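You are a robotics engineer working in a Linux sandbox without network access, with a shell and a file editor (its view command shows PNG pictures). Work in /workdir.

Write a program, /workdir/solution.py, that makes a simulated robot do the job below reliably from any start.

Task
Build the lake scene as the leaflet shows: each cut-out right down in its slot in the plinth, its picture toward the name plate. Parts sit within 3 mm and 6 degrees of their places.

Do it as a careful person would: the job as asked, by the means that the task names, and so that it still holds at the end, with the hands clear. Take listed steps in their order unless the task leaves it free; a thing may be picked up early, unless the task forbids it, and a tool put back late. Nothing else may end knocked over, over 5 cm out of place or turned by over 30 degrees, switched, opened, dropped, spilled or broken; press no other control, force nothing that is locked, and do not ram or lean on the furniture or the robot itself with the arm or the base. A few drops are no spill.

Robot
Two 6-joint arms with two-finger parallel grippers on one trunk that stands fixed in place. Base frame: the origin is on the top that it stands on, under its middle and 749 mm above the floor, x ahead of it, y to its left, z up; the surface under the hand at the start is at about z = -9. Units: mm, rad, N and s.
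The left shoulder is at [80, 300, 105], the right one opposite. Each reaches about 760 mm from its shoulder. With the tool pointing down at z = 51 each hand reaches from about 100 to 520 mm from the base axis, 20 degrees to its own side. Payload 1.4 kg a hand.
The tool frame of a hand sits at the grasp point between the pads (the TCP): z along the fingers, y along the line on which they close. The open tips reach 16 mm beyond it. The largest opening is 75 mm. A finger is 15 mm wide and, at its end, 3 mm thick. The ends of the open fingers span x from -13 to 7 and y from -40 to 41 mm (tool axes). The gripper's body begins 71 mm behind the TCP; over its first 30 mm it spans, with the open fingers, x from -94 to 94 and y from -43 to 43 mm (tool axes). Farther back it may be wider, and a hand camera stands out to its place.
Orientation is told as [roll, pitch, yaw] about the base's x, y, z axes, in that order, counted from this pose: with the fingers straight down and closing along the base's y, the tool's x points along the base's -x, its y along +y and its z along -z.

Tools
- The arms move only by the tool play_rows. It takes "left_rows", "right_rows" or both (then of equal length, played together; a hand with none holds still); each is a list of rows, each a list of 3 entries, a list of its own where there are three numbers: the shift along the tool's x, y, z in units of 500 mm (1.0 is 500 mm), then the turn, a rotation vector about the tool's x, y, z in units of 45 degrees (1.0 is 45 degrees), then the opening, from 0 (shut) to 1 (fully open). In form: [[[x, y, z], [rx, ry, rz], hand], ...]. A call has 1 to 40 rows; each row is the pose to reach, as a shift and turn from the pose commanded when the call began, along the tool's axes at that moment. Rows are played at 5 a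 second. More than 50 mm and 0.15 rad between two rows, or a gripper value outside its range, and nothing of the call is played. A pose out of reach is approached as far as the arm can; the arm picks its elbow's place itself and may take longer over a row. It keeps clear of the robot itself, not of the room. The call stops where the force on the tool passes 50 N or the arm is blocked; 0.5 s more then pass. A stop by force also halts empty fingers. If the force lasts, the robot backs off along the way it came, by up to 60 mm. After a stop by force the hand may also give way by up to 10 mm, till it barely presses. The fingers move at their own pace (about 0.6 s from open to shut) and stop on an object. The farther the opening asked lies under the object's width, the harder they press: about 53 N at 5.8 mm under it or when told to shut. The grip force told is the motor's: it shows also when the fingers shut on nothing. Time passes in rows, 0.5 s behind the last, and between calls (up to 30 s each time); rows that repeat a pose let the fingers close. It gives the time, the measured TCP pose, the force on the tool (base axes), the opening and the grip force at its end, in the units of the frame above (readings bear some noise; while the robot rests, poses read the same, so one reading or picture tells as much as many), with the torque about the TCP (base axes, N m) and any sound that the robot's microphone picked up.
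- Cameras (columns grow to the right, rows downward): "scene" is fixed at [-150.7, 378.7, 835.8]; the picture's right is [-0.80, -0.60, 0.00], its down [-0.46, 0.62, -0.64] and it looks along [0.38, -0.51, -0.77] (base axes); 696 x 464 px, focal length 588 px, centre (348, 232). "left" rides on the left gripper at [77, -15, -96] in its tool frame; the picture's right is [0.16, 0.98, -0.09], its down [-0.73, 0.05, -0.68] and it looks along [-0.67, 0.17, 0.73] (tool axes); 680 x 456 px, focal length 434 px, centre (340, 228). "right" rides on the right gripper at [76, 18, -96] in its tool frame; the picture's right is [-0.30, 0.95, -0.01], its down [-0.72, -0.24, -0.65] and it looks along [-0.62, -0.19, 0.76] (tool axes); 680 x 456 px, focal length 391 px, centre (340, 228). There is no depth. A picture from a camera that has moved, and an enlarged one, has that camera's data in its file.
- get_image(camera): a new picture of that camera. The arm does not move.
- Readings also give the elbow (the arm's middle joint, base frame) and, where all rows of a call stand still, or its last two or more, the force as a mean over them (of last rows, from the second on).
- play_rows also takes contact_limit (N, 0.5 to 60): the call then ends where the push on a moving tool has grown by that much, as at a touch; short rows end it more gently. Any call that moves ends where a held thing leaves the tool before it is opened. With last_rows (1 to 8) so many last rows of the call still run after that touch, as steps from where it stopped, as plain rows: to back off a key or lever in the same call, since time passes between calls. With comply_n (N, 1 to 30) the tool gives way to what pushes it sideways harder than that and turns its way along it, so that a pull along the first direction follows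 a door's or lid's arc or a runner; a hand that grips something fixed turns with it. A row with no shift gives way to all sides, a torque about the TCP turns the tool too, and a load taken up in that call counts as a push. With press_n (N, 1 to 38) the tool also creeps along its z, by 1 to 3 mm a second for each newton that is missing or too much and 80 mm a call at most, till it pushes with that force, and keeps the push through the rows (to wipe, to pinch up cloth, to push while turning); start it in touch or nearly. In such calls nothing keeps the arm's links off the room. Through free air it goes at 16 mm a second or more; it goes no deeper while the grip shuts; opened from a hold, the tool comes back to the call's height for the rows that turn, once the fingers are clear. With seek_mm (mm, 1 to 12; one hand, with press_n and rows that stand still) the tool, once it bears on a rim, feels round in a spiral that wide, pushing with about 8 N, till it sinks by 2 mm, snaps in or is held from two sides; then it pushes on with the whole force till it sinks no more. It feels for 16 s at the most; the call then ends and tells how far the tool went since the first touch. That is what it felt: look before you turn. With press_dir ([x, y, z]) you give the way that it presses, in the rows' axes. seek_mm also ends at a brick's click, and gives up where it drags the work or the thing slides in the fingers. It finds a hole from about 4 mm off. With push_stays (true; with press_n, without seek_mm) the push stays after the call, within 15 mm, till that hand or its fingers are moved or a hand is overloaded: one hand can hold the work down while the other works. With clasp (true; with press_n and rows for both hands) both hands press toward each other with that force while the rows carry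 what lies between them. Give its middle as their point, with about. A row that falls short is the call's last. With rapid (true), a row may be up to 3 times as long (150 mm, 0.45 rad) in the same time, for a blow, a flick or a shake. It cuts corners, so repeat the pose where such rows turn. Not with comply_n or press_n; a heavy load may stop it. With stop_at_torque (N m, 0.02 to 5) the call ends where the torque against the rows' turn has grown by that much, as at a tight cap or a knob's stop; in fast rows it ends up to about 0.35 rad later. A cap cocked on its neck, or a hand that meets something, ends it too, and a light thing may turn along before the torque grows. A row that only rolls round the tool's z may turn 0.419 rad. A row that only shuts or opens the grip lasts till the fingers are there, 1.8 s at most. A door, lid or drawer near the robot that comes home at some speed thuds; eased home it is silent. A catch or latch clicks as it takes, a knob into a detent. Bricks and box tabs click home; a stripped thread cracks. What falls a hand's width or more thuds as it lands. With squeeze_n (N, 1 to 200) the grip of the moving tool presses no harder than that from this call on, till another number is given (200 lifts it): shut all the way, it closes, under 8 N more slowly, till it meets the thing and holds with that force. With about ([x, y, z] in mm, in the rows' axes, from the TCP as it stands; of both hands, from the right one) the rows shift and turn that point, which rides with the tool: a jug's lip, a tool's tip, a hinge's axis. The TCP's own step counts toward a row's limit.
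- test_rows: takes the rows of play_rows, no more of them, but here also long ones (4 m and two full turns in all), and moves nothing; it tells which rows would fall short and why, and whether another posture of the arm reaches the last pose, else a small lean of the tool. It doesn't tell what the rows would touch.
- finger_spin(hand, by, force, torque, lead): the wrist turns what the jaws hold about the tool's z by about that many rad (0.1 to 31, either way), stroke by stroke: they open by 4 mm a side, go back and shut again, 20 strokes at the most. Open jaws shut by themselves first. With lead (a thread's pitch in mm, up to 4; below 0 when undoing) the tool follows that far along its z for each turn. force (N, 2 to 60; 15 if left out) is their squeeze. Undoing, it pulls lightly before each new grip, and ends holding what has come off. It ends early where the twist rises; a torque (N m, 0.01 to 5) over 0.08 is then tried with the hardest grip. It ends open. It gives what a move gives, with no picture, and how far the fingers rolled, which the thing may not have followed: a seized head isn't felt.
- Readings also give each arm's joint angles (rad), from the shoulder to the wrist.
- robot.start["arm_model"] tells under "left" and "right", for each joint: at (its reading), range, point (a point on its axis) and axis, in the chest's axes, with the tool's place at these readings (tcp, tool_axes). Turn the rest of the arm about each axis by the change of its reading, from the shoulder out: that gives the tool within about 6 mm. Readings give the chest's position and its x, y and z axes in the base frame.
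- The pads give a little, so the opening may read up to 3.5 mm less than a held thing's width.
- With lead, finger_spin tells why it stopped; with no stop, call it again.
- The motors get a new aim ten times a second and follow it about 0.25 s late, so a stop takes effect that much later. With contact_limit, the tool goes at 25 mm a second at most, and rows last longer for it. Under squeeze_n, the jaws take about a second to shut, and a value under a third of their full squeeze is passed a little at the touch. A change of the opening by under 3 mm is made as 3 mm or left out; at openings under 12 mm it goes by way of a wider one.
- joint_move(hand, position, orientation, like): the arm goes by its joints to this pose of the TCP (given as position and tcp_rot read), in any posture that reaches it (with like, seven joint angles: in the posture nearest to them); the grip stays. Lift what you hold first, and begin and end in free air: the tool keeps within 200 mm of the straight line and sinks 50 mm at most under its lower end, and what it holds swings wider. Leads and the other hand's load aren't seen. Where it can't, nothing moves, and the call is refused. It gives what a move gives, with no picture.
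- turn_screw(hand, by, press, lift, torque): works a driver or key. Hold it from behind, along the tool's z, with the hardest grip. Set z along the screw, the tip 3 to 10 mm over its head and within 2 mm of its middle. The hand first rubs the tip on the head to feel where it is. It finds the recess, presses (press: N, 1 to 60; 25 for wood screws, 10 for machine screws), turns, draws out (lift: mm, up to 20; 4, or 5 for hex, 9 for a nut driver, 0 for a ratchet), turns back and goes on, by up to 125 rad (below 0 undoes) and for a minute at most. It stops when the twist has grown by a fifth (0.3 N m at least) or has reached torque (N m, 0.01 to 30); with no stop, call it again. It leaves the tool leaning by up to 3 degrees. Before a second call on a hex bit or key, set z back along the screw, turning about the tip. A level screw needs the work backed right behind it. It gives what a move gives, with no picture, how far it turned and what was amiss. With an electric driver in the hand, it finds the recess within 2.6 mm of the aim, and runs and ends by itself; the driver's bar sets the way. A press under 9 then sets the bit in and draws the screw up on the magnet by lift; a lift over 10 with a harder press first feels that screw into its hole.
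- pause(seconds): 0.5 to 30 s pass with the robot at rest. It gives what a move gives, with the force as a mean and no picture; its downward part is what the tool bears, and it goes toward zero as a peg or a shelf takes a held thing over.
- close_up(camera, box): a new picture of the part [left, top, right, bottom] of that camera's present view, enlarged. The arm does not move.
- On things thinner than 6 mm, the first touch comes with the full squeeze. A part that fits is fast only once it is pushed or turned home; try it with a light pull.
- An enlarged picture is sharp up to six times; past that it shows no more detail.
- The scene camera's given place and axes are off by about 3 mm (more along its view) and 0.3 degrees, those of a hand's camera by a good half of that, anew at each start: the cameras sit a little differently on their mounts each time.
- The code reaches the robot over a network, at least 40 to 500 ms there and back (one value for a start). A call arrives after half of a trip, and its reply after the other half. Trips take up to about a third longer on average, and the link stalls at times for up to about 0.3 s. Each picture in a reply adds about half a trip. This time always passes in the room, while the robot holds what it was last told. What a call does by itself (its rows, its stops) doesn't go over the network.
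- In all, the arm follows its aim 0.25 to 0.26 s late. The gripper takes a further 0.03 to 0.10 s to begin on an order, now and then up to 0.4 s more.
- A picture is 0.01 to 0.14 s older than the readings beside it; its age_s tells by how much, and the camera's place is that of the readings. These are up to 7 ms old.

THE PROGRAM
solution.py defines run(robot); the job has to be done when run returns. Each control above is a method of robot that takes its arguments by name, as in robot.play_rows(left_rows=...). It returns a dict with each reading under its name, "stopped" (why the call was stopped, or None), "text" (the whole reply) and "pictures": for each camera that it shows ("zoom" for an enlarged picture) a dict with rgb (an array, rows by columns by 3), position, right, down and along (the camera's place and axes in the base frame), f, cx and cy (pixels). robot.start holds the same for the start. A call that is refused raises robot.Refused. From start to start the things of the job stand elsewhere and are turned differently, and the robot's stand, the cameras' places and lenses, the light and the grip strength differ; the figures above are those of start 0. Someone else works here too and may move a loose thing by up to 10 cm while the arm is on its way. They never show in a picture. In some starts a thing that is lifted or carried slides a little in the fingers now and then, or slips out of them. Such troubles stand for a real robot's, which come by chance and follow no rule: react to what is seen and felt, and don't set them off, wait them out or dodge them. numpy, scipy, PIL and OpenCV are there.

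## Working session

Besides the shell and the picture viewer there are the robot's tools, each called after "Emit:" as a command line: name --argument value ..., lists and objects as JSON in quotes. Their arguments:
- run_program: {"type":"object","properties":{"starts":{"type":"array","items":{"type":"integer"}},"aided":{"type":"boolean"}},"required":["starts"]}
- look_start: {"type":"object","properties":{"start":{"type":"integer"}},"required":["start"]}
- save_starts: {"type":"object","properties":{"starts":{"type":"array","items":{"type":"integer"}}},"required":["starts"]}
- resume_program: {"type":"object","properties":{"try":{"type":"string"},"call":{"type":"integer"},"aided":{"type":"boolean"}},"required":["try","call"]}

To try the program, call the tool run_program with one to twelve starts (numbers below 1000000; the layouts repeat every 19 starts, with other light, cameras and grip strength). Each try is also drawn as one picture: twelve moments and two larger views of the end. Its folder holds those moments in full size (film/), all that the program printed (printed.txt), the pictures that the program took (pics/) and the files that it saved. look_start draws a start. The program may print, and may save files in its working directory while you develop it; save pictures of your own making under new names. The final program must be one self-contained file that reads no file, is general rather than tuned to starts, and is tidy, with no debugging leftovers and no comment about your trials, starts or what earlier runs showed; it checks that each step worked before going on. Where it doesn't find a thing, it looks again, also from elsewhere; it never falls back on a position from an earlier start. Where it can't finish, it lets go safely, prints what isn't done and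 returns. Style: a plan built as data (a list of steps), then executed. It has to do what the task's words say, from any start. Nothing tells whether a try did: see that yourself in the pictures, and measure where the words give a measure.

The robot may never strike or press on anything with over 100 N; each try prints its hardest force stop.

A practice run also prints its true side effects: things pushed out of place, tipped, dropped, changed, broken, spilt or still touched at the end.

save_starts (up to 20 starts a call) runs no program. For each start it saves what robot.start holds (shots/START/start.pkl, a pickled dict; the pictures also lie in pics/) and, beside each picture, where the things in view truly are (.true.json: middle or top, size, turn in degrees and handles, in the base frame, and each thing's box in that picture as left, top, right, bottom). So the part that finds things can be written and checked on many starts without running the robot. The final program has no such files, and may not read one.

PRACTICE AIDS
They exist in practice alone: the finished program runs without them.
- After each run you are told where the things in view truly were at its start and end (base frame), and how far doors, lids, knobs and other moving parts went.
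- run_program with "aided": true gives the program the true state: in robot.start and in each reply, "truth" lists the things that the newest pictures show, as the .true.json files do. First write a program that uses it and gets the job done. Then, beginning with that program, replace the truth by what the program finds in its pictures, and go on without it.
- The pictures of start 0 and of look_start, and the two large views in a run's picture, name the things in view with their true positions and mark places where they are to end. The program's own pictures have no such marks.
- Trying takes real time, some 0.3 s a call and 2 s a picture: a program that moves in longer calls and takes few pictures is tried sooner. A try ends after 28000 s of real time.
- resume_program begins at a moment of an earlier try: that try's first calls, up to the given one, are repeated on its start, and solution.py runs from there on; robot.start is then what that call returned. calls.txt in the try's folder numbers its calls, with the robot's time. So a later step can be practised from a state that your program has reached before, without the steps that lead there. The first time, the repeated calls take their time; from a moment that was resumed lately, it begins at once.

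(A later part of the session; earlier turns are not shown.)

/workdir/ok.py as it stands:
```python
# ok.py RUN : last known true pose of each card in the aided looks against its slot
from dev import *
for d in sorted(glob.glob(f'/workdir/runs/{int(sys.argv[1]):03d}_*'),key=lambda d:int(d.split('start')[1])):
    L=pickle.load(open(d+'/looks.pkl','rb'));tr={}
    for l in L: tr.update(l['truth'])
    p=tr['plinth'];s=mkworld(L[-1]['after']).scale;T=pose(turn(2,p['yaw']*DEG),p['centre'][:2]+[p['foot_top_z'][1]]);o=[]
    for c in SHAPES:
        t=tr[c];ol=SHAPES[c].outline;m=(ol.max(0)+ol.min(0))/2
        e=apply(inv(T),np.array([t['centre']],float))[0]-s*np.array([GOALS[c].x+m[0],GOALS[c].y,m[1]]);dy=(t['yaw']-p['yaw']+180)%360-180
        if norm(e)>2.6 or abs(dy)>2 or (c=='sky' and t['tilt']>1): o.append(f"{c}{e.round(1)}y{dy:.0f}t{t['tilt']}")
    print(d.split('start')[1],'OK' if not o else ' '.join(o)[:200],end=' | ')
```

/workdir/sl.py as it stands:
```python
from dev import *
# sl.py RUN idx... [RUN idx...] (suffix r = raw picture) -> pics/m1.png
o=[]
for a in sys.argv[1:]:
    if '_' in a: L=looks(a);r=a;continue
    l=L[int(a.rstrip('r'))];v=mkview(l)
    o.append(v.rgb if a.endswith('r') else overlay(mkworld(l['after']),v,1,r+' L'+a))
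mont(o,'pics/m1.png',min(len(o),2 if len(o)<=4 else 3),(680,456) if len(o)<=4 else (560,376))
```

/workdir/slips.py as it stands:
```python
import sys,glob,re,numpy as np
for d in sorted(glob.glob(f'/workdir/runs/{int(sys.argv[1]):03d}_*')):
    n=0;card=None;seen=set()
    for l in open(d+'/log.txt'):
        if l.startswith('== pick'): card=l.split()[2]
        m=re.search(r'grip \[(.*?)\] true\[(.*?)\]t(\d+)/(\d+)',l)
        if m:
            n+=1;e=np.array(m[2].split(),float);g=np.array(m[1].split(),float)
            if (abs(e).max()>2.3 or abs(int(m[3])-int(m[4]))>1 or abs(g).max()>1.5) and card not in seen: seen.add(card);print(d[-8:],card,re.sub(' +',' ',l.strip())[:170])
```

```bash
cd /workdir && python3 sm.py 22; python3 ok.py 22; echo; grep -h MOUNT runs/022*/log.txt | awk '{printf "%.2f ", $NF}'
```

```text
64:  skyR mouR hilR mapR pinL lakL boaR swaR reeR tenL DONE cpu26.
72:  skyR mouL hilR mapL pinL lakL boaR swaL reeRx2 tenL DONE cpu28.
75:  skyR mouR hilL mapR pinL lakL boaR swaL reeR tenL ^sky..... DONE cpu30.
76:  skyR mouR hilR mapR pinR lakR boaR swaR reeR tenR. ^sky.. DONE cpu31.
77:  skyR mouR hilL mapL pinL lakL boaR swaL reeR tenLx3 ^sky.. DONE cpu31.
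78:  skyRx2 mouR hilL mapR mapR pinL lakR boaR swaL swaL reeR tenL ^sky... DONE cpu41.
79:  skyRx6 mouR hilR mapL pinR pinR lakR lakR boaR swaR reeR tenR tenR ^sky.. DONE cpu51.
80:  skyR mouR hilL mapL pinL lakL boaR swaL reeR tenL tenL DONE cpu34.
81:  skyR mouR hilR mapR pinL pinR lakL boaR swaL reeR tenL ^sky. DONE cpu39.
82:  skyR mouR mouR hilL mapL pinL lakL boaR boaR swaL reeR tenL DONE cpu42.
83:  skyR mouR hilR mapR pinL lakL boaR swaR reeR tenL DONE cpu26.
84:  skyR mouL mouR hilR mapRx2 pinL pinR lakL lakL boaR swaR reeR tenR ^sky. DONE cpu47.
64 OK | 72 sky[ 0.1  1.8 -0.3]y0t2 | 75 OK | 76 OK | 77 OK | 78 OK | 79 OK | 80 OK | 81 OK | 82 OK | 83 OK | 84 OK | 
0.95 0.98 0.97 0.95 0.96 0.94 0.92 0.96 0.95 0.98 0.96 0.96 0.98 0.97 0.94 0.95 0.94 0.98 0.98 0.97 0.97 0.98 0.98 0.98 
```

```bash
cd /workdir && python3 slips.py 22 | cut -c1-150;  grep -n "place sky" -A45 runs/022_start79/log.txt | cut -d- -f2- | cut -c1-190 | tr -s ' ' | grep -A1 "TAP\| L[0-9]" | grep -v "TAP\|^--"; python3 sl.py 22_79 14 15 16 17
```

```text
_start64 sky L12 c40 boar:0.92/92 plin:0.97/214 sky:0.92/54 | grip [-0. -0. -0. -0. 0. -0.] true[-2.4 2.9 -0.1]t0/0
_start64 mountain L21 c67 boar:0.91/100 moun:0.87/64 | grip [-0. 0. -0. 0. 0. -0.] true[-0.7 -2.9 -0.4]t0/0
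_start64 hill L30 c94 boar:0.92/126 hill:0.97/52 plin:0.87/39 | grip [-0. -0. -0. -0. 0. -0.] true[-0.7 2.6 0.2]t0/0
_start64 maple L39 c123 boar:0.92/154 mapl:0.72/63 | grip [-0. 0.1 0. 0. -0. -0. ] true[-0. -2.4 0.6]t0/0
_start64 pine L48 c152 boar:0.93/128 pine:0.71/52 | grip [ 0. -0. -0. 0. 0. 0.] true[0.7 3.5 0. ]t0/0
_start64 swan L75 c236 boar:0.94/119 swan:0.70/21 | grip [ 0. 0. -0. -0. 0. 0.] true[ 0.4 -2.4 -0.1]t1/1
_start75 hill L31 c99 boar:0.93/87 hill:0.95/56 plin:0.90/105 | grip [-1. -0. -2.2 0. -0. -0. ] true[ 1.7 -0.6 -1.2]t5/5
_start76 swan L77 c238 boar:0.95/14 plin:0.86/102 swan:0.67/28 | grip [ 0. -0. -0. 0. 0. -0.] true[ 0.8 0.2 -0.7]t2/0
_start77 sky L12 c47 boar:0.89/96 plin:0.89/181 sky:0.70/63 | grip [ 0. -0. 0. -0. -0. -0.] true[ 0. -4.3 0.6]t0/0
_start77 mountain L21 c73 boar:0.94/156 moun:0.96/73 | grip [-0.1 -0. -0. 0. 0. -0. ] true[-0. 3.8 0.5]t0/0
_start77 hill L30 c101 boar:0.93/101 hill:0.96/57 | grip [ 0.1 -0. -0. 0. -0. 0. ] true[-0.4 -3.4 0.3]t0/0
_start77 maple L39 c128 boar:0.95/132 mapl:0.88/59 plin:0.89/118 | grip [-0.1 0. 0. 0. 0. 0. ] true[-0.3 2.8 -0. ]t0/0
_start77 pine L48 c155 boar:0.95/96 pine:0.73/63 | grip [ 0. 0. 0. 0. -0. 0.] true[ 0.8 -3.6 0. ]t1/1
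_start77 lake L57 c184 boar:0.94/129 lake:0.91/54 | grip [ 0. -0. -0. 0. -0. 0.] true[ 0.4 -2.6 0.5]t0/0
_start77 boat L66 c212 boar:0.95/171 boat:0.86/42 | grip [ 0. 0. 0. -0. -0. -0.] true[1.4 2.4 0.6]t0/0
_start77 swan L75 c242 boar:0.95/179 swan:0.64/41 | grip [ 0.1 0. 0.1 -0. -0. -0. ] true[-0.9 3. -0. ]t1/0
_start77 reed L84 c270 boar:0.96/123 reed:0.75/37 | grip [ 0. -0. -0. -0. -0. -0.] true[1. 3.3 0.1]t0/0
_start79 swan L95 c322 boar:0.86/61 plin:0.67/131 swan:0.59/20 | grip [ 0. -0. -0. -0. 0. 0.] true[ 0. -0.1 -0.8]t2/4 dB [0. 0.8 0.1]
_start80 lake L58 c183 boar:0.93/151 lake:0.83/59 plin:0.88/119 | grip [-0. 0. 0. 0. 0. -0.] true[-1.4 0.2 -1.2]t8/11
_start81 swan L85 c274 boar:0.94/200 plin:0.93/87 swan:0.86/24 | grip [ 0. -0. 0. -0. 0. -0.] true[ 1.5 -0.2 0.4]t2/0 dB [ 0. -0.6 0. ]
_start83 sky L13 c45 boar:0.93/135 plin:0.87/151 sky:0.85/45 | grip [ 0. -0.1 0. -0. -0. 0. ] true[-0.6 -0.2 -2.5]t10/10
_start83 hill L30 c99 boar:0.97/110 hill:0.91/45 plin:0.96/37 | grip [-0. 0. -0. 0. 0. -0.] true[-0.8 2.7 0.3]t0/0
_start83 swan L76 c242 boar:0.96/135 plin:0.73/104 swan:0.77/23 | grip [ 0. -0. -0. -0. 0. 0.] true[ 1. -0.3 0.3]t2/0 dB [ 0.7 -0.4 -0. ]
_start83 reed L87 c273 boar:0.88/17 plin:0.84/54 reed:0.79/45 | grip [ 0.1 0. -3.8 -0. 0.3 0. ] true[ 1. -0.4 -0.9]t2/0
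 L13 c44 boar:0.84/123 plin:0.71/214 sky:0.61/58 | grip [-0. 0.1 -0. 0. 0. -0. ] true[1. 0. 0.5]t9/9 dP [-0.8 -0.5 0.1] dB [-0.8 -0.8 0.2] 
 c45 r n5 t85 at [ 1.9 0.6 25. 0.3 -0. 0.1] F [ 0. -0. 1.] w 1.0 
 L14 c46 boar:0.76/90 pine:0.51/11 plin:0.73/203 sky:0.80/58 | grip [-0. 0. -0. 0. 0. -0.] true[ 0.5 -0.3 0.1]t0/0 
 c47 r n2 t86 at [-0.7 -0.6 15.5 -0.3 -0.2 0.1] F [-3. -2. -2.] w 1.0 
 L15 c48 boar:0.79/88 pine:0.46/10 plin:0.69/205 sky:0.88/58 | grip [-0. 0. -0. 0. 0. -0.] true[ 1.3 -0.1 -0.4]t0/0 
 c49 r n1 t87 at [-0.7 0.7 11.9 0. -0.2 -0.2] F [4. 3. 3.] w 1.0 
 c51 r n4 t89 at [-0.1 -1. 10.2 -0. 0.3 -0.2] F [ 4. 3. 10.] w 1.0 
 c55 r n4 t93 at [ 0.1 -0.4 9.5 0.3 -0. -0. ] F [ 3. 4. 12.] w 1.0 
 L16 c58 boar:0.82/90 plin:0.73/200 sky:0.86/58 | grip [ 0. 0. -0. 0. 0. -0.] true[ 0.4 -0.2 -0.2]t0/0 dP [ 0.6 -0.9 -0.2] 
 c59 r n1 t96 at [ 0.7 1.3 14. 0.1 -0.2 0.1] F [4. 3. 2.] w 1.0 
 c60 r n4 t98 at [0.5 1.5 9.7 0.4 0.1 0.1] F [ 2. 3. 12.] w 1.0 
 c66 r n4 t103 at [-0.4 -2.8 9.9 0.1 -0. -0.1] F [2. 3. 9.] w 1.0 
 c69 r n5 t107 at [ 4. -1.5 9.7 -0.1 -0.1 -0.3] F [ 2. 2. 10.] w 1.0 
 c73 r n4 t111 at [-3.3 -0.2 8.7 0.3 0.1 -0. ] F [2. 0. 6.] w 1.0 
 L17 c79 boar:0.90/103 plin:0.77/103 sky:0.78/117 lean -3.1/3 dP [-0.1 0.9 0. ] dB [-0.1 1. 0. ] 
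== seen sky True [-0.3 0. 0. -3.1 -0. 0. ] true[-0.5 2.6 -0.5]t3/0
```

View /workdir/pics/m1.png

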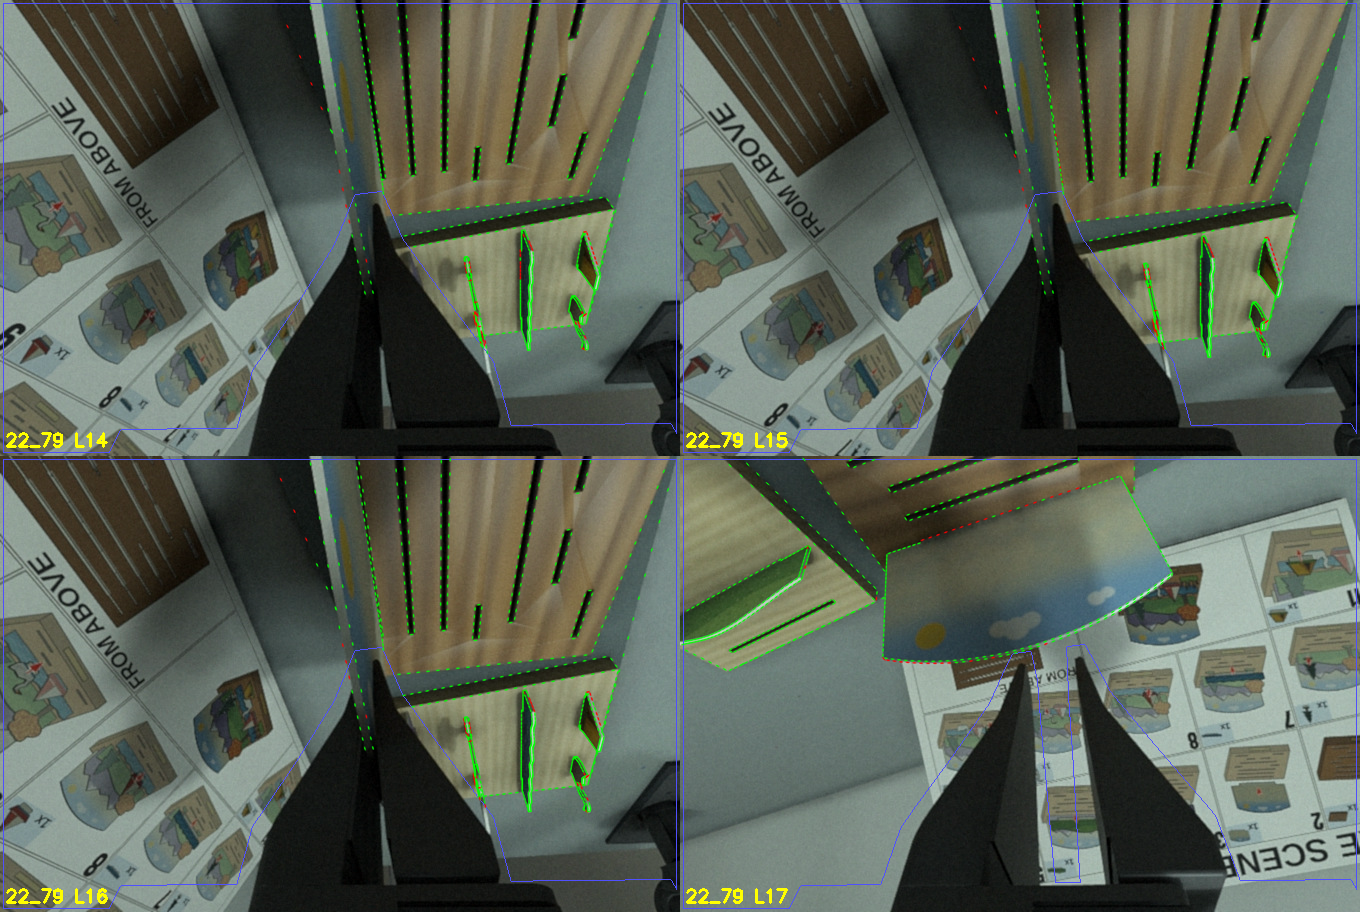

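```bash
cd /workdir && ls && cat mk.sh && wc -l p/*.py && cat p/a_geo.py p/b_things.py
```

```text
_all.py
an0.py
an1.py
an2.py
an3.py
an4.py
bcases.pkl
cal.pkl
dev.py
ed.py
fcases.pkl
lg.sh
mk.sh
mont.py
ok.py
p
p_bak21
pics
rect.py
runs
scases.pkl
shots
sl.py
slips.py
sm.py
solution.py
src
start0
t_a.py
t_b.py
t_b2.py
t_f.py
t_f2.py
t_f3.py
t_find.py
t_leaf.py
t_res.py
t_route.py
t_rr.py
t_s.py
t_s0.py
trc.py
wd.py
#!/bin/bash
# mk.sh [final]
cd /workdir
if [ "$1" = final ]; then for f in p/[a-z]_*.py; do cat $f; echo; done | grep -v '#DBG' | sed -e :a -e '/^\n*$/{$d;N;ba' -e '}' > solution.py
else (for f in p/[a-z]_*.py; do cat $f; echo; done; cat src/dbg.py) > solution.py; fi
python3 -c "import ast;ast.parse(open('solution.py').read())"; wc -l solution.py
  110 p/a_geo.py
  135 p/b_things.py
  360 p/c_vis.py
  155 p/d_find.py
  210 p/e_plan.py
   68 p/f_arms.py
  118 p/g_job.py
  299 p/h_job.py
 1455 total
"""Builds the lake scene: takes each cut-out from its rack and stands it in its slot in the plinth."""
import itertools
from contextlib import suppress
from dataclasses import dataclass

import cv2
import numpy as np
from scipy.spatial.transform import Rotation

# ---------------------------------------------------------------- geometry (mm, rad)

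DEG = np.pi / 180
inv, norm = np.linalg.inv, np.linalg.norm


def pose(R=np.eye(3), p=(0, 0, 0)):
    R, p = np.asarray(R, float), np.asarray(p, float)
    T = np.zeros(np.broadcast_shapes(R.shape[:-2], p.shape[:-1]) + (4, 4))
    T[..., :3, :3], T[..., :3, 3], T[..., 3, 3] = R, p, 1
    return T


def shift(x=0, y=0, z=0):
    return pose(p=np.stack(np.broadcast_arrays(x, y, z), -1))


def turn(axis, angle):
    """Rotation matrices about the x (0), y (1) or z (2) axis."""
    i, j = (axis + 1) % 3, (axis + 2) % 3
    R = np.zeros(np.shape(angle) + (3, 3))
    R[..., axis, axis] = 1
    R[..., i, i] = R[..., j, j] = np.cos(angle)
    R[..., j, i] = np.sin(angle)
    R[..., i, j] = -R[..., j, i]
    return R


def nudge(v):
    """The pose given by a shift and a rotation vector."""
    return pose(cv2.Rodrigues(np.array(v[3:], float))[0], v[:3])


def offset(T):
    """The shift and the rotation vector of a pose."""
    return np.r_[T[:3, 3], Rotation.from_matrix(T[:3, :3]).as_rotvec()]


def apply(T, points):
    return points @ np.swapaxes(T[..., :3, :3], -1, -2) + T[..., None, :3, 3]


def box_distance(points, low, high):
    beyond = np.maximum(low - points, points - high)
    return norm(np.maximum(beyond, 0), axis=-1) + np.minimum(beyond.max(-1), 0)


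# ---------------------------------------------------------------- the robot

SIDE = {"left": 1, "right": -1}
FINGERS_DOWN = np.diag([-1.0, 1, -1])
UPPER_ARM, FOREARM, ELBOW_BEND, WRIST_LINK = 264.0, 252.3, 0.240, 74.0
WRIST_TO_TCP = np.array([44.1, 0, 166.3])


def elbow_and_wrist(hand, q):
    """The elbow, the forearm's end and the wrist at the joint angles q (..., 6)."""
    swing, shoulder, elbow, wrist = np.moveaxis(q, -1, 0)[:4]
    out, up, points = 20.0, 105.0, []
    for length, slope in ((UPPER_ARM, shoulder), (FOREARM, shoulder + elbow - ELBOW_BEND),
                          (WRIST_LINK, shoulder + elbow + wrist)):
        out, up = out + length * np.sin(slope), up + length * np.cos(slope)
        points.append(np.stack([60 + out * np.cos(swing), 300 * SIDE[hand] + out * np.sin(swing), up], -1))
    return points


def forward(hand, q):
    """The tool's pose at the joint angles q (..., 6)."""
    q = np.asarray(q, float)
    R = (turn(2, q[..., 0]) @ turn(1, q[..., 1:4].sum(-1) - np.pi) @ turn(0, q[..., 4])
         @ turn(2, q[..., 5]) @ FINGERS_DOWN)
    return pose(R, elbow_and_wrist(hand, q)[2] + R @ WRIST_TO_TCP)


def joints(hand, T):
    """The joint angles for the tool poses T (..., 4, 4); not a number where out of reach."""
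    wrist = T[..., :3, 3] - T[..., :3, :3] @ WRIST_TO_TCP - (60, 300 * SIDE[hand], 105)
    swing = np.arctan2(wrist[..., 1], wrist[..., 0])
    M = turn(2, -swing) @ T[..., :3, :3] @ FINGERS_DOWN
    pitch = np.arctan2(M[..., 0, 2], M[..., 2, 2])
    out = np.hypot(wrist[..., 0], wrist[..., 1]) + WRIST_LINK * np.sin(pitch) - 20
    up = wrist[..., 2] + WRIST_LINK * np.cos(pitch)
    with np.errstate(invalid="ignore"):
        bend = np.arccos((out ** 2 + up ** 2 - UPPER_ARM ** 2 - FOREARM ** 2) / (2 * UPPER_ARM * FOREARM))
    shoulder = np.arctan2(out, up) - np.arctan2(FOREARM * np.sin(bend), UPPER_ARM + FOREARM * np.cos(bend))
    elbow = bend + ELBOW_BEND
    return np.stack([swing, shoulder, elbow, np.pi + pitch - shoulder - elbow,
                     -np.arcsin(np.clip(M[..., 1, 2], -1, 1)), np.arctan2(M[..., 1, 0], M[..., 1, 1])], -1)


def read_pose(reply, hand):
    R = Rotation.from_euler("xyz", reply[hand + "_tcp_rot"]).as_matrix()
    return pose(R @ FINGERS_DOWN, reply[hand + "_position"])


# A finger, level by level: tool z, its back edge in x, its thickness. Its front edge is at x = 7.
FINGER = np.array([(16, -5, 3), (4, -15, 5.5), (-11, -30, 8.5), (-34, -53, 17), (-49, -75, 23),
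                   (-54, -94, 25), (-71, -94, 25)], float)
FINGER_OUTLINE = [(5.4, 1.7, 15), (5.5, 6.6, -12.3), (5.9, 19.1, -43)]    # as its camera sees it
PAD = np.array([1.0, 0, 10])    # the middle of the pads in the tool's frame

# ---------------------------------------------------------------- the kit, at its nominal size

def mirrored(half):
    return half + [(-x, z) for x, z in half[::-1] if x]


def banner(top, pieces):
    return [(88, 0)] + [(x, top(x)) for x in np.linspace(88, -88, pieces + 1)] + [(-88, 0)]


TAB_DEPTH, HALF_THICK = 11, 1.18
# Each cut-out's tab width and its outline as seen from the front: x to the right, z up from its shoulders.
OUTLINES = {
    "sky": (120, banner(lambda x: 118 - 22 * (x / 88) ** 2, 20)),
    "mountain": (120, [(88, 0), (88, 52), (70, 68), (58, 60), (34, 86), (14, 62), (2, 68), (-18, 54),
                       (-44, 76), (-68, 52), (-88, 60), (-88, 0)]),
    "hill": (120, banner(lambda x: 44 + 8 * np.cos(np.pi * (x + 20) / 77.5), 22)),
    "maple": (26, [(17, 0), (14, 5), (5, 9), (4.2, 43), (11.2, 49.2), (15.5, 48.8), (21.5, 50.5), (26.5, 55.5),
                   (28.7, 62), (28, 67.5), (24.5, 73), (19.3, 76), (20.7, 82.5), (18, 88.5), (13, 91.6),
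                   (3, 93.5), (-9, 94.8), (-13, 94), (-17, 91), (-19.2, 85), (-17.7, 79), (-18.3, 75),
                   (-23.5, 72.7), (-27.5, 68), (-29, 62), (-28, 56.5), (-24, 51), (-17, 48), (-11.3, 48.5),
                   (-4.2, 43), (-5, 9), (-14, 5), (-17, 0)]),
    "pine": (22, mirrored([(14, 0), (12, 5), (4, 7), (4, 22), (20, 20), (10, 42), (16, 41), (7, 61), (11, 60),
                           (0, 86)])),
    "lake": (120, banner(lambda x: 24 + 1.5 * np.cos(2 * np.pi * (x - 7.3) / 28.3), 44)),
    "boat": (30, [(18, 0), (25, 15), (19.5, 15), (0.3, 62), (-21, 15), (-25, 15), (-18, 0)]),
    "swan": (24, [(17, 0), (22.6, 10), (24, 25), (12.5, 21), (1.7, 22.5), (-9, 14.2), (-11.4, 21), (-8, 30.3),
                  (-8, 35.2), (-9.5, 39.7), (-11.7, 40.8), (-15.5, 41.6), (-17.8, 41), (-26, 35), (-15.5, 35),
                  (-14.6, 30.3), (-17.5, 22.6), (-17.7, 20), (-15.5, 10), (-13.7, 0)]),
    "reed": (34, [(21, 0), (23, 17), (22.9, 28), (20.5, 30), (18.1, 28), (17, 15), (12, 13), (13.4, 40),
                  (11, 42), (8.6, 40), (8.5, 17), (6, 19), (4.5, 18), (5, 31), (2.6, 33), (0.2, 31), (0.8, 15),
                  (-1.5, 13), (-6.5, 16), (-5.6, 37), (-8, 39), (-10.4, 37), (-9.5, 18), (-15, 16), (-15.3, 27),
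                  (-17.7, 29), (-20.1, 27), (-19.5, 15.5), (-23, 15), (-21, 0)]),
    "tent": (40, [(26, 0), (22, 6), (13, 32), (-8.3, 32), (-26, 0)]),
}
WHITE_CARDS = {"swan"}    # the others have a coloured picture; all backs are plain
# The blocks of each holder, as their lowest and highest corners; z counts from the table.
BLOCKS = {
    "plinth": [((-98, -78, 9), (98, 78, 36))],
    "board": [((-327, -90, 9), (-143, 90, 24)), ((143, -90, 9), (327, 90, 24)), ((-335, -100, 0), (335, 100, 9))],
}
TOP = {"plinth": 36, "board": 24}
# Slots run along their holder's x: middle x, middle y, the widest tab that fits. The name plate is at -y.
SLOTS = {
    "plinth": [(0, 63, 120), (0, 42, 120), (0, 21, 120), (-58.7, 0, 26), (63.9, 0, 22), (0, -21, 120),
               (-20.5, -42, 30), (27.7, -42, 24), (-62.9, -63, 34), (59.7, -63, 40)],
    "board": [(235, 72, 120), (235, 24, 120), (-235, 72, 120), (-235, -24, 120), (-187, 24, 26), (-285, 24, 22),
              (190, -72, 30), (-280, -72, 24), (285, -24, 34), (-190, -72, 40)],
}
MOUTH = {"plinth": (1.5, 2.05), "board": (3.0, 2.05)}   # spare length at each end, half width


def along(a, b, spacing):
    """Evenly spaced points between a and b, and the step from one to the next."""
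    a, b = np.asarray(a, float), np.asarray(b, float)
    n = max(1, round(norm(b - a) / spacing))
    return a + (b - a) * ((np.arange(n) + 0.5) / n)[:, None], (b - a) / n


def edge(a, b, face, other_face, brighter=(0, 0, 0), spacing=5):
    """Samples of an edge: point, step, the normals of its two faces, the way to its brighter side."""
    points, step = along(a, b, spacing)
    return np.array([[p, step, face, other_face, brighter] for p in points], float)


def holder_edges(holder):
    edges, axes = [], np.eye(3)
    for corners in np.array(BLOCKS[holder], float):
        spacing = 7 if corners[1, 2] == TOP[holder] else 18    # the dark board shows less well than wood
        for k, m, n in itertools.product(range(3), (0, 1), (0, 1)):
            i, j = (k + 1) % 3, (k + 2) % 3
            ends = corners.copy()
            ends[:, i], ends[:, j] = corners[m, i], corners[n, j]
            edges.append(edge(*ends, axes[i] * (2 * m - 1), axes[j] * (2 * n - 1), spacing=spacing))
    spare, half_width = MOUTH[holder]
    for x, y, tab in SLOTS[holder]:
        ring = [np.array([x + i * (tab / 2 + spare), y + j * half_width, TOP[holder]])
                for i, j in ((-1, -1), (1, -1), (1, 1), (-1, 1))]
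        for k in range(4):
            a, b = ring[k], ring[(k + 1) % 4]
            edges.append(edge(a, b, axes[2], axes[2], np.cross(b - a, axes[2]) / norm(b - a), spacing=6))
    return np.concatenate(edges)


class Shape:
    """A cut-out in its own frame; its picture faces -y."""

    def __init__(self, tab, outline):
        half = tab / 2
        self.tab = tab
        self.outline = np.array(outline + [(-half, 0), (-half, 2 - TAB_DEPTH), (2 - half, -TAB_DEPTH),
                                           (half - 2, -TAB_DEPTH), (half, 2 - TAB_DEPTH), (half, 0)], float)
        self.tab_corners = np.array([(-half, 0, -TAB_DEPTH), (half, 0, -TAB_DEPTH)])
        self.height = self.outline[:, 1].max()
        inside = np.zeros((720, 960), np.uint8)
        cv2.fillPoly(inside, [np.round((self.outline + (120, 40)) * 4).astype(np.int32)], 1)
        self.depths = (cv2.distanceTransform(inside, cv2.DIST_L2, 5)
                       - cv2.distanceTransform(1 - inside, cv2.DIST_L2, 5)) / 4
        edges = []
        ends = np.roll(self.outline, -1, 0)
        rims = np.insert((ends - self.outline)[:, ::-1] * (1, -1), 1, 0, axis=1)
        rims /= norm(rims, axis=1, keepdims=True)
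        for (x0, z0), (x1, z1), last_rim, rim in zip(self.outline, ends, np.roll(rims, 1, 0), rims):
            for y in (-1, 1):
                edges.append(edge((x0, y * HALF_THICK, z0), (x1, y * HALF_THICK, z1), (0, y, 0), rim,
                                  brighter=(0, -y * (rim[2] > 0.3), 0), spacing=4))
            if np.cross(rim, last_rim)[1] > 0:
                edges.append(edge((x0, -HALF_THICK, z0), (x0, HALF_THICK, z0), last_rim, rim))
        self.edges = np.concatenate(edges)

    def depth(self, x, z):
        """How far inside the outline these places lie; below 0 outside."""
        return self.depths[np.clip((z + 40) * 4 + 0.5, 0, 719).astype(int),
                           np.clip((x + 120) * 4 + 0.5, 0, 959).astype(int)]

    def distance(self, points, side):
        """How far the points are from the card; below 0 where they have come through it from that side."""
        x, y, z = np.moveaxis(points, -1, 0)
        outside = np.maximum.reduce([-self.depth(x, z), abs(x) - 88, z - self.height])
        before = y * side - HALF_THICK
        return np.hypot(np.maximum(before, 0), np.maximum(outside, 0)) + np.minimum(np.maximum(before, outside), 0)


SHAPES = {name: Shape(*data) for name, data in OUTLINES.items()}
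EDGES = {**{holder: holder_edges(holder) for holder in BLOCKS}, **{n: s.edges for n, s in SHAPES.items()}}


@dataclass(frozen=True)
class Seat:
    """A place in a slot; facing is 1 where the picture looks toward the holder's -y, else -1."""
    holder: str
    x: float
    y: float
    facing: int
```

```bash
cd /workdir && cat p/c_vis.py
```

```text
# ---------------------------------------------------------------- pictures

def camera_pose(picture):
    return pose(Rotation.from_matrix(np.transpose([picture[k] for k in ("right", "down", "along")])).as_matrix(),
                picture["position"])


class View:
    """A hand camera's picture. The camera sits by error off mount, its stated pose in the tool's frame."""

    def __init__(self, hand, picture, mount, opening, error=(0, 0, 0)):
        self.hand, self.rgb, self.mount = hand, picture["rgb"], mount @ shift(*error)
        self.f, self.centre = picture["f"], np.array([picture["cx"], picture["cy"]]) - 0.5
        self.q = joints(hand, camera_pose(picture) @ inv(mount))
        logs = np.log(cv2.GaussianBlur(self.rgb.astype(np.float32), (0, 0), 0.7) + 25)
        red, green, blue = np.moveaxis(logs, -1, 0)
        self.tones = np.dstack([logs.mean(-1), red - blue, red - green])
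        self.clear = self.beside_fingers(opening)
        # The commonest tint outside the wood is that of the grey table: the light's colour cast.
        tints = self.tones[::4, ::4, 1:][(self.clear[::4, ::4] > 0) & (self.rgb[::4, ::4].max(-1) < 250)]
        self.tones[..., 1:] -= np.median(tints[tints[:, 0] < np.percentile(tints[:, 0], 15) + 0.15], 0)

    def pixels(self, points):
        """Where points given in the camera's frame show."""
        return self.centre + self.f * points[..., :2] / np.maximum(points[..., 2:], 1)

    def shows(self, at, before_fingers):
        """Whether what lies at these pixels, before the fingers or beyond them, can be seen."""
        within = np.all((at > 3) & (at < np.subtract(self.clear.shape[::-1], 4)), -1)
        return within & before_fingers | (sample(self.clear, at) > 0)

    def before_fingers(self, points):
        return apply(self.mount, points)[..., 0] > 6

    def beside_fingers(self, opening):
        clear = np.zeros(self.rgb.shape[:2], np.uint8)
        clear[3:-3, 3:-3] = 1
        parts = [list(itertools.product((-60, 14), (-50, 50), (-68, -85)))]
        for side, k in itertools.product((-1, 1), range(len(FINGER) - 1)):
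            parts.append([(x, side * (opening / 2 + y), z + 1.5) for z, back, thick in FINGER[k:k + 2]
                          for x in (back, 8.5) for y in (-2, thick + 1.5)])
        for part in parts:
            corners = self.pixels(apply(inv(self.mount), np.array(part, float)))
            cv2.fillConvexPoly(clear, cv2.convexHull(corners.astype(np.int32)), 0)
        return clear

    def edges_near(self, at, across, signed, in_front, reach):
        """The edges on a line across each given pixel: their offsets and strengths (0 to 1)."""
        steps = np.arange(-reach - 2, reach + 3)
        line = at[:, None] + steps[:, None] * across[:, None]
        tones = np.mean([sample(self.tones, line + k * across[:, None, ::-1] * (1, -1)) for k in (-2, 0, 2)], 0)
        rise = tones[:, 2:] - tones[:, :-2]
        power = np.where(signed[:, None], rise[..., 0], norm(rise * (1, 1.3, 1.3), axis=-1))
        before, here, after = power[:, :-2], power[:, 1:-1], power[:, 2:]
        peak = (here > before) & (here >= after) & self.shows(line[:, 2:-2], in_front[:, None])
        strength = peak * np.clip((here - 0.035) / 0.12, 0, 1)
        place = steps[2:-2] + (after - before) / np.maximum(2 * (2 * here - before - after), 1e-6) * peak
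        best = np.argsort(-peak.astype(float) * here, axis=1)[:, :6]
        return np.take_along_axis(place, best, 1), np.take_along_axis(strength, best, 1)

    def mount_error(self):
        """The camera's shift at which the shut fingers' outline fits best, and the share of it that is found."""
        half = np.array(FINGER_OUTLINE)
        corners = np.r_[half[::-1] * (1, -1, 1), half]
        points = apply(inv(self.mount), np.concatenate([along(a, b, 1.2)[0] for a, b in zip(corners, corners[1:])]))
        at = self.pixels(points)
        across = np.gradient(at, axis=0)[:, ::-1] * (1, -1)
        across /= norm(across, axis=1, keepdims=True)
        found = self.edges_near(at, across, *np.ones((2, len(at)), bool), 36)
        rng, error = np.random.default_rng(0), np.zeros(3)
        for spread in np.geomspace(2.5, 0.05, 10):
            trials = error + np.minimum(spread * np.array([1, 2, 6]), 2.5) * rng.normal(size=(500, 3))
            offsets = np.sum((self.pixels(points - trials[:, None]) - at) * across, -1)
            shares = closeness(offsets, *found, 1 + spread).max(-1).mean(-1)
            error = trials[np.argmax(shares - 0.002 * np.sum(trials ** 2, 1))]
        return error, shares.max()


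def sample(image, at):
    at = np.asarray(at, np.float32)
    if at.ndim == 2:
        return sample(image, at[None])[0]
    return cv2.remap(image, at[..., 0], at[..., 1], cv2.INTER_LINEAR)


def closeness(offsets, places, strengths, width):
    """How well each found edge agrees with the expected offset."""
    return strengths * np.exp(-0.5 * ((places - offsets[..., None]) / width) ** 2)


# ---------------------------------------------------------------- what is where

BASE_ERROR = np.array([10, 6, 3, 0.5 * DEG, 1.1 * DEG, 0.2 * DEG])
JOINT_ERROR = np.array([0.7, 0.9, 0.6, 1.8, 1.8, 1.6]) * DEG
JOINT_DRIFT = np.array([0.15, 0.15, 0.15, 0.25, 0.25, 0.3]) * DEG   # the part that changes with posture
MOUNT_ERROR = np.array([1.5, 1.5, 1.5, 0.17 * DEG, 0.17 * DEG, 0.17 * DEG])
MOUNT_ERROR_LEFT = np.array([0.15, 0.3, 1, 0.15 * DEG, 0.15 * DEG, 0.15 * DEG])    # once the fingers are found
PLAY_IN_SLOT = np.array([1.2, 0.3, 0.3, 2 * DEG, 0.3 * DEG, 0.5 * DEG])
HALF_SEATED = np.array([2, 0.5, 4, 3 * DEG, 3 * DEG, 0.5 * DEG])
SLIP = np.array([2, 0, 2, 0, 4 * DEG, 0])


class World:
    """An estimate, with its covariance, of where things stand and of how the arms' readings err."""

    def __init__(self):
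        start = {"scale": ([0.97], [0.03]), "table": ([-5], [6]),
                 "board": ([300, 0, -np.pi / 2], [60, 100, 0.2]), "plinth": ([300, 0, 0], [60, 100, 2])}
        for hand in SIDE:
            for name, spread in (("base", BASE_ERROR), ("joints", JOINT_ERROR), ("drift", JOINT_DRIFT),
                                 ("mount", MOUNT_ERROR)):
                start[hand, name] = np.zeros(6), spread
        start.update({card: (np.zeros(6), PLAY_IN_SLOT) for card in SHAPES})
        ends = np.cumsum([len(mean) for mean, _ in start.values()])
        self.index = {key: slice(end - len(start[key][0]), end) for key, end in zip(start, ends)}
        self.x = np.concatenate([mean for mean, _ in start.values()]).astype(float)
        self.P = np.diag(np.concatenate([spread for _, spread in start.values()]) ** 2.0)
        self.holders = []    # those found so far
        self.seats = {}      # card: seat
        self.held = {}       # hand: card, its pose in the tool's frame
        self.last_q = {}     # hand: its joint readings at its last picture

    def __getitem__(self, key):
        return self.x[self.index[key]]

    @property
    def scale(self):
        return self.x[0]

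    def spread(self, key):
        return np.sqrt(abs(np.diag(self.P)[self.index[key]]))

    def copy(self):
        other = object.__new__(World)
        other.__dict__.update({name: value.copy() for name, value in self.__dict__.items()})
        return other

    def assume(self, key, mean, spread):
        """Sets a part of the estimate anew."""
        part = self.index[key]
        self.x[part] = mean
        self.P[part], self.P[:, part] = 0, 0
        self.doubt(key, spread)

    def doubt(self, key, spread, pivot=None):
        """Widens a part of the estimate; if it is a pose, the doubt may be about turns round a pivot."""
        part, root = self.index[key], np.diag(spread).astype(float)
        if pivot is not None:
            root[:3, 3:] = np.cross(np.eye(3), pivot) * spread[3:]
        self.P[part, part] += root @ root.T

    def advance(self, view):
        """Allows for what may have changed since this hand's last picture."""
        kept = 0.99 * np.exp(-norm(view.q - self.last_q.get(view.hand, view.q)))
        part = self.index[view.hand, "drift"]
        self.x[part] *= kept
        self.P[part] *= kept
        self.P[:, part] *= kept
        self.doubt((view.hand, "drift"), JOINT_DRIFT * np.sqrt(1 - kept ** 2))
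        for holder in self.holders:
            self.doubt(holder, [0.3, 0.3, 0.1 * DEG])
        for card in self.seats:
            self.doubt(card, PLAY_IN_SLOT * (0.1, 0.03, 0.03, 0.15, 0.03, 0.03))
        self.last_q[view.hand] = view.q

    def stand(self, card, seat):
        self.held = {hand: held for hand, held in self.held.items() if held[0] != card}
        self.seats[card] = seat
        self.assume(card, 0, PLAY_IN_SLOT)

    def forget_lean(self, card):
        kept = np.array([1, 0, 1, 0, 1, 0])
        self.assume(card, self[card] * kept, np.where(kept, self.spread(card), PLAY_IN_SLOT))

    def take(self, hand, card, q):
        """The card goes from its seat into the plane between the fingers."""
        def gap(x):
            self.x = x
            return (inv(self.card_pose(card)) @ self.tool(hand, q) @ (*PAD, 1))[1]

        x = self.x
        slopes = (np.array([gap(x + step) for step in 1e-5 * np.eye(len(x))]) - gap(x)) / 1e-5
        gain = self.P @ slopes / (slopes @ self.P @ slopes + 0.2 ** 2)
        self.x, self.P = x - gain * gap(x), self.P - np.outer(gain, slopes @ self.P)
        T = inv(self.tool(hand, q)) @ self.card_pose(card)
        normal = np.array([0, np.sign(T[1, 1]), 0])
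        up = np.cross(T[:3, 0], normal) / norm(T[::2, 0][:2])
        self.held[hand] = card, pose(np.transpose([np.cross(normal, up), normal, up]), T[:3, 3] * (1, 0, 1))
        del self.seats[card]
        self.assume(card, 0, np.zeros(6))
        self.doubt_grip(hand, [0.5, 0.12, 0.3, 0.1 * DEG, 0.3 * DEG, 0.1 * DEG])

    def doubt_grip(self, hand, spread):
        """Allows for the held card having slid between the pads and turned about them."""
        card, T = self.held[hand]
        self.doubt(card, spread, apply(inv(T), PAD[None])[0])

    def tool(self, hand, q):
        """The true pose of the tool at these joint readings."""
        return nudge(self[hand, "base"]) @ forward(hand, q + self[hand, "joints"] + self[hand, "drift"])

    def readings(self, hand, T):
        """The joint readings at which the tool truly has this pose."""
        return joints(hand, inv(nudge(self[hand, "base"])) @ T) - self[hand, "joints"] - self[hand, "drift"]

    def holder_pose(self, holder):
        x, y, yaw = self[holder]
        return pose(turn(2, yaw), (x, y, self["table"][0]))

    def seat_pose(self, seat):
        place = self.scale * np.array([seat.x, seat.y, TOP[seat.holder]])
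        return self.holder_pose(seat.holder) @ pose(np.diag([seat.facing, seat.facing, 1]), place)

    def card_pose(self, card):
        return self.seat_pose(self.seats[card]) @ nudge(self[card])

    def grip(self, hand):
        """The held card's pose in the tool's frame."""
        card, T = self.held[hand]
        return T @ nudge(self[card])

    def camera(self, view):
        return self.tool(view.hand, view.q) @ view.mount @ nudge(self[view.hand, "mount"])

    def bodies(self, view, only=None):
        """The poses of the known things in the camera's frame."""
        poses = {name: self.holder_pose(name) for name in self.holders if only in (None, name)}
        poses.update({card: self.card_pose(card) for card in self.seats if only in (None, card)})
        if view.hand in self.held and only in (None, self.held[view.hand][0]):
            poses[self.held[view.hand][0]] = self.tool(view.hand, view.q) @ self.grip(view.hand)
        to_camera = inv(self.camera(view))
        return {name: to_camera @ T for name, T in poses.items()}

    def visible(self, view, points):
        """Which of these points, given in the camera's frame, show in the picture."""
        shows = view.shows(view.pixels(points), view.before_fingers(points)) & (points[:, 2] > 30)
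        for name, T in self.bodies(view).items():
            to_body = inv(T)
            start = apply(to_body, points) / self.scale
            ray = to_body[:3, 3] / self.scale - start + 1e-9
            if name in BLOCKS:
                for low, high in np.array(BLOCKS[name]):
                    a, b = (low + 0.3 - start) / ray, (high - 0.3 - start) / ray
                    shows &= np.maximum(np.minimum(a, b).max(1), 0) > np.minimum(np.maximum(a, b).min(1), 1)
            else:
                for y in (-HALF_THICK, 0, HALF_THICK):
                    t = (y - start[:, 1]) / ray[:, 1]
                    hit = start + t[:, None] * ray
                    shows &= (t < 0.002) | (t > 1) | (SHAPES[name].depth(hit[:, 0], hit[:, 2]) < 0.6)
        return shows

    def expected_edges(self, view, only=None):
        """The edge samples that should show: body, point on it, pixel, way across, signed, before the fingers, weight."""
        rows = []
        for name, T in self.bodies(view, only).items():
            edges = EDGES[name] @ T[:3, :3].T
            points = self.scale * edges[:, 0] + T[:3, 3]
            facing = np.einsum("nkj,nj->nk", edges[:, 2:4], points) < 0
            rounded = (name in SHAPES) & (EDGES[name][:, 1, 1] != 0)    # these show only as an outline
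            at = view.pixels(points)
            step = view.pixels(points + edges[:, 1]) - at
            across = step[:, ::-1] * (1, -1) / np.maximum(norm(step, axis=1, keepdims=True), 1e-6)
            brighter = np.sum((view.pixels(points + edges[:, 4]) - at) * across, 1)
            across[brighter < 0] *= -1
            rows.append((np.full(len(at), name, "U8"), EDGES[name][:, 0], at, across,
                         facing[:, 1] & (abs(brighter) > 0.3), view.before_fingers(points),
                         np.where(rounded, facing.sum(1) == 1, facing.any(1)) * np.minimum(norm(step, axis=1) / 8, 1), points))
        *columns, points = map(np.concatenate, zip(*rows))
        keep = (columns[-1] > 0.15) & self.visible(view, points)
        if len(self.seats) + len(self.held) < len(SHAPES):    # unknown cards hide the racks' slots and rear
            keep &= ~((columns[0] == "board") & (columns[4] | (columns[1][:, 1] > 60)))
        return [column[keep] for column in columns]

    def slopes(self, view, names, points, at, across, only):
        """How far each edge sample moves across itself with each number of the estimate."""
        slopes, members = np.zeros((len(at), len(self.x))), {name: names == name for name in set(names)}
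        for key, part in self.index.items():
            unseen = key[0] != view.hand if isinstance(key, tuple) else key in SHAPES and key not in members
            if unseen or only not in (None, key):
                continue
            for k in range(part.start, part.stop):
                self.x[k] += 1e-5
                for name, T in self.bodies(view, key if key in SHAPES else None).items():
                    if name in members:
                        own = members[name]
                        moved = view.pixels(apply(T, self.scale * points[own])) - at[own]
                        slopes[own, k] = np.sum(moved * across[own], 1) / 1e-5
                self.x[k] -= 1e-5
        return slopes

    def explain(self, view, holder, place):
        """The likeliest estimate by which the holder looks as if it stood at this place."""
        corners = np.repeat(list(itertools.product((-70, 70), (-70, 70), [TOP[holder]])), 2, axis=0)
        across = np.tile(np.eye(2), (4, 1))
        there = self.copy()
        there[holder][:] = place
        at, wanted = (view.pixels(apply(w.bodies(view, holder)[holder], self.scale * corners)) for w in (self, there))
        H = self.slopes(view, np.full(8, holder), corners, at, across, None)
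        gap = np.sum((wanted - at) * across, 1)
        return self.x + self.P @ H.T @ np.linalg.solve(H @ self.P @ H.T + 50 * np.eye(8), gap)

    def fit(self, view, only=None, search=30, guess=None):
        """Brings the estimate, or that of one card only, in line with the edges in the picture.

        Gives the square of how many standard deviations it had to move for that."""
        prior = self.x.copy()
        root = np.linalg.cholesky(self.P + 1e-12 * np.eye(len(prior)))
        rng = np.random.default_rng(0)
        if guess is not None:
            self.x = guess
        for widest in (search, 10, 4):
            names, points, at, across, *kinds, weight = self.expected_edges(view, only)
            if len(at) < 10:
                self.x = prior
                return 0.0
            if view.hand in self.held and not only:    # it looks the same in picture after picture
                weight[names == self.held[view.hand][0]] *= 0.3
            slopes = self.slopes(view, names, points, at, across, only)
            U, gains, V = np.linalg.svd(slopes @ root, full_matrices=False)
            A, V = (U * gains)[:, gains > 0.2], V[gains > 0.2]
            base = slopes @ (prior - self.x)
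            reach = int(np.clip(3 * np.percentile(norm(A, axis=1), 90) + 3, 4, widest))
            found = view.edges_near(at, across, *kinds, reach)

            def score(z, width):
                near = closeness(base + z @ A.T, *found, width).max(-1)
                return 0.3 * near @ weight - 0.5 * np.sum(z * z, -1)

            def settle(z, widths):
                for width in widths:
                    near = closeness(base + A @ z, *found, width)
                    trust = weight * near.sum(1) / (near.sum(1) + 0.2) / (2.5 * width ** 2)
                    target = (near * found[0]).sum(1) / (near.sum(1) + 1e-12) - base
                    information = (A.T * trust) @ A + np.eye(len(z))
                    z = np.linalg.solve(information, A.T @ (trust * target))
                return z, information

            starts = [V @ np.linalg.solve(root, self.x - prior)]
            if reach > 10:
                spread = np.minimum(1.2, reach / 3 * np.sqrt(len(at) / (gains[0] * gains[:len(V)])))
                spread *= gains[:len(V)] > gains[0] / 6
                guesses = starts[0] + rng.normal(size=(20 * reach, len(V))) * spread
                starts += list(guesses[np.argsort(-score(guesses, reach / 10))[:8]])
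            widths = np.geomspace(max(reach / 8, 1.5), 0.9, 12)
            z, information = max((settle(z, widths) for z in starts), key=lambda s: score(s[0], 1.2))
            self.x = prior + root @ V.T @ z
        seen = root @ V.T
        self.P = self.P - seen @ (np.eye(len(z)) - inv(information)) @ seen.T
        return z @ z

    def support(self, view, only=None):
        """For each thing in view: how much of its edges is found, and how much should show."""
        names, points, at, across, *kinds, weight = self.expected_edges(view, only)
        if not len(at):
            return {}
        weight[np.isin(names, list(BLOCKS)) & (points[:, 2] < 10)] *= 0.3    # edges on the dark board are faint
        near = closeness(np.zeros(len(at)), *view.edges_near(at, across, *kinds, 4), 1.2).max(1)
        return {str(name): np.array([near @ (weight * (names == name)), weight[names == name].sum()])
                for name in set(names)}
```

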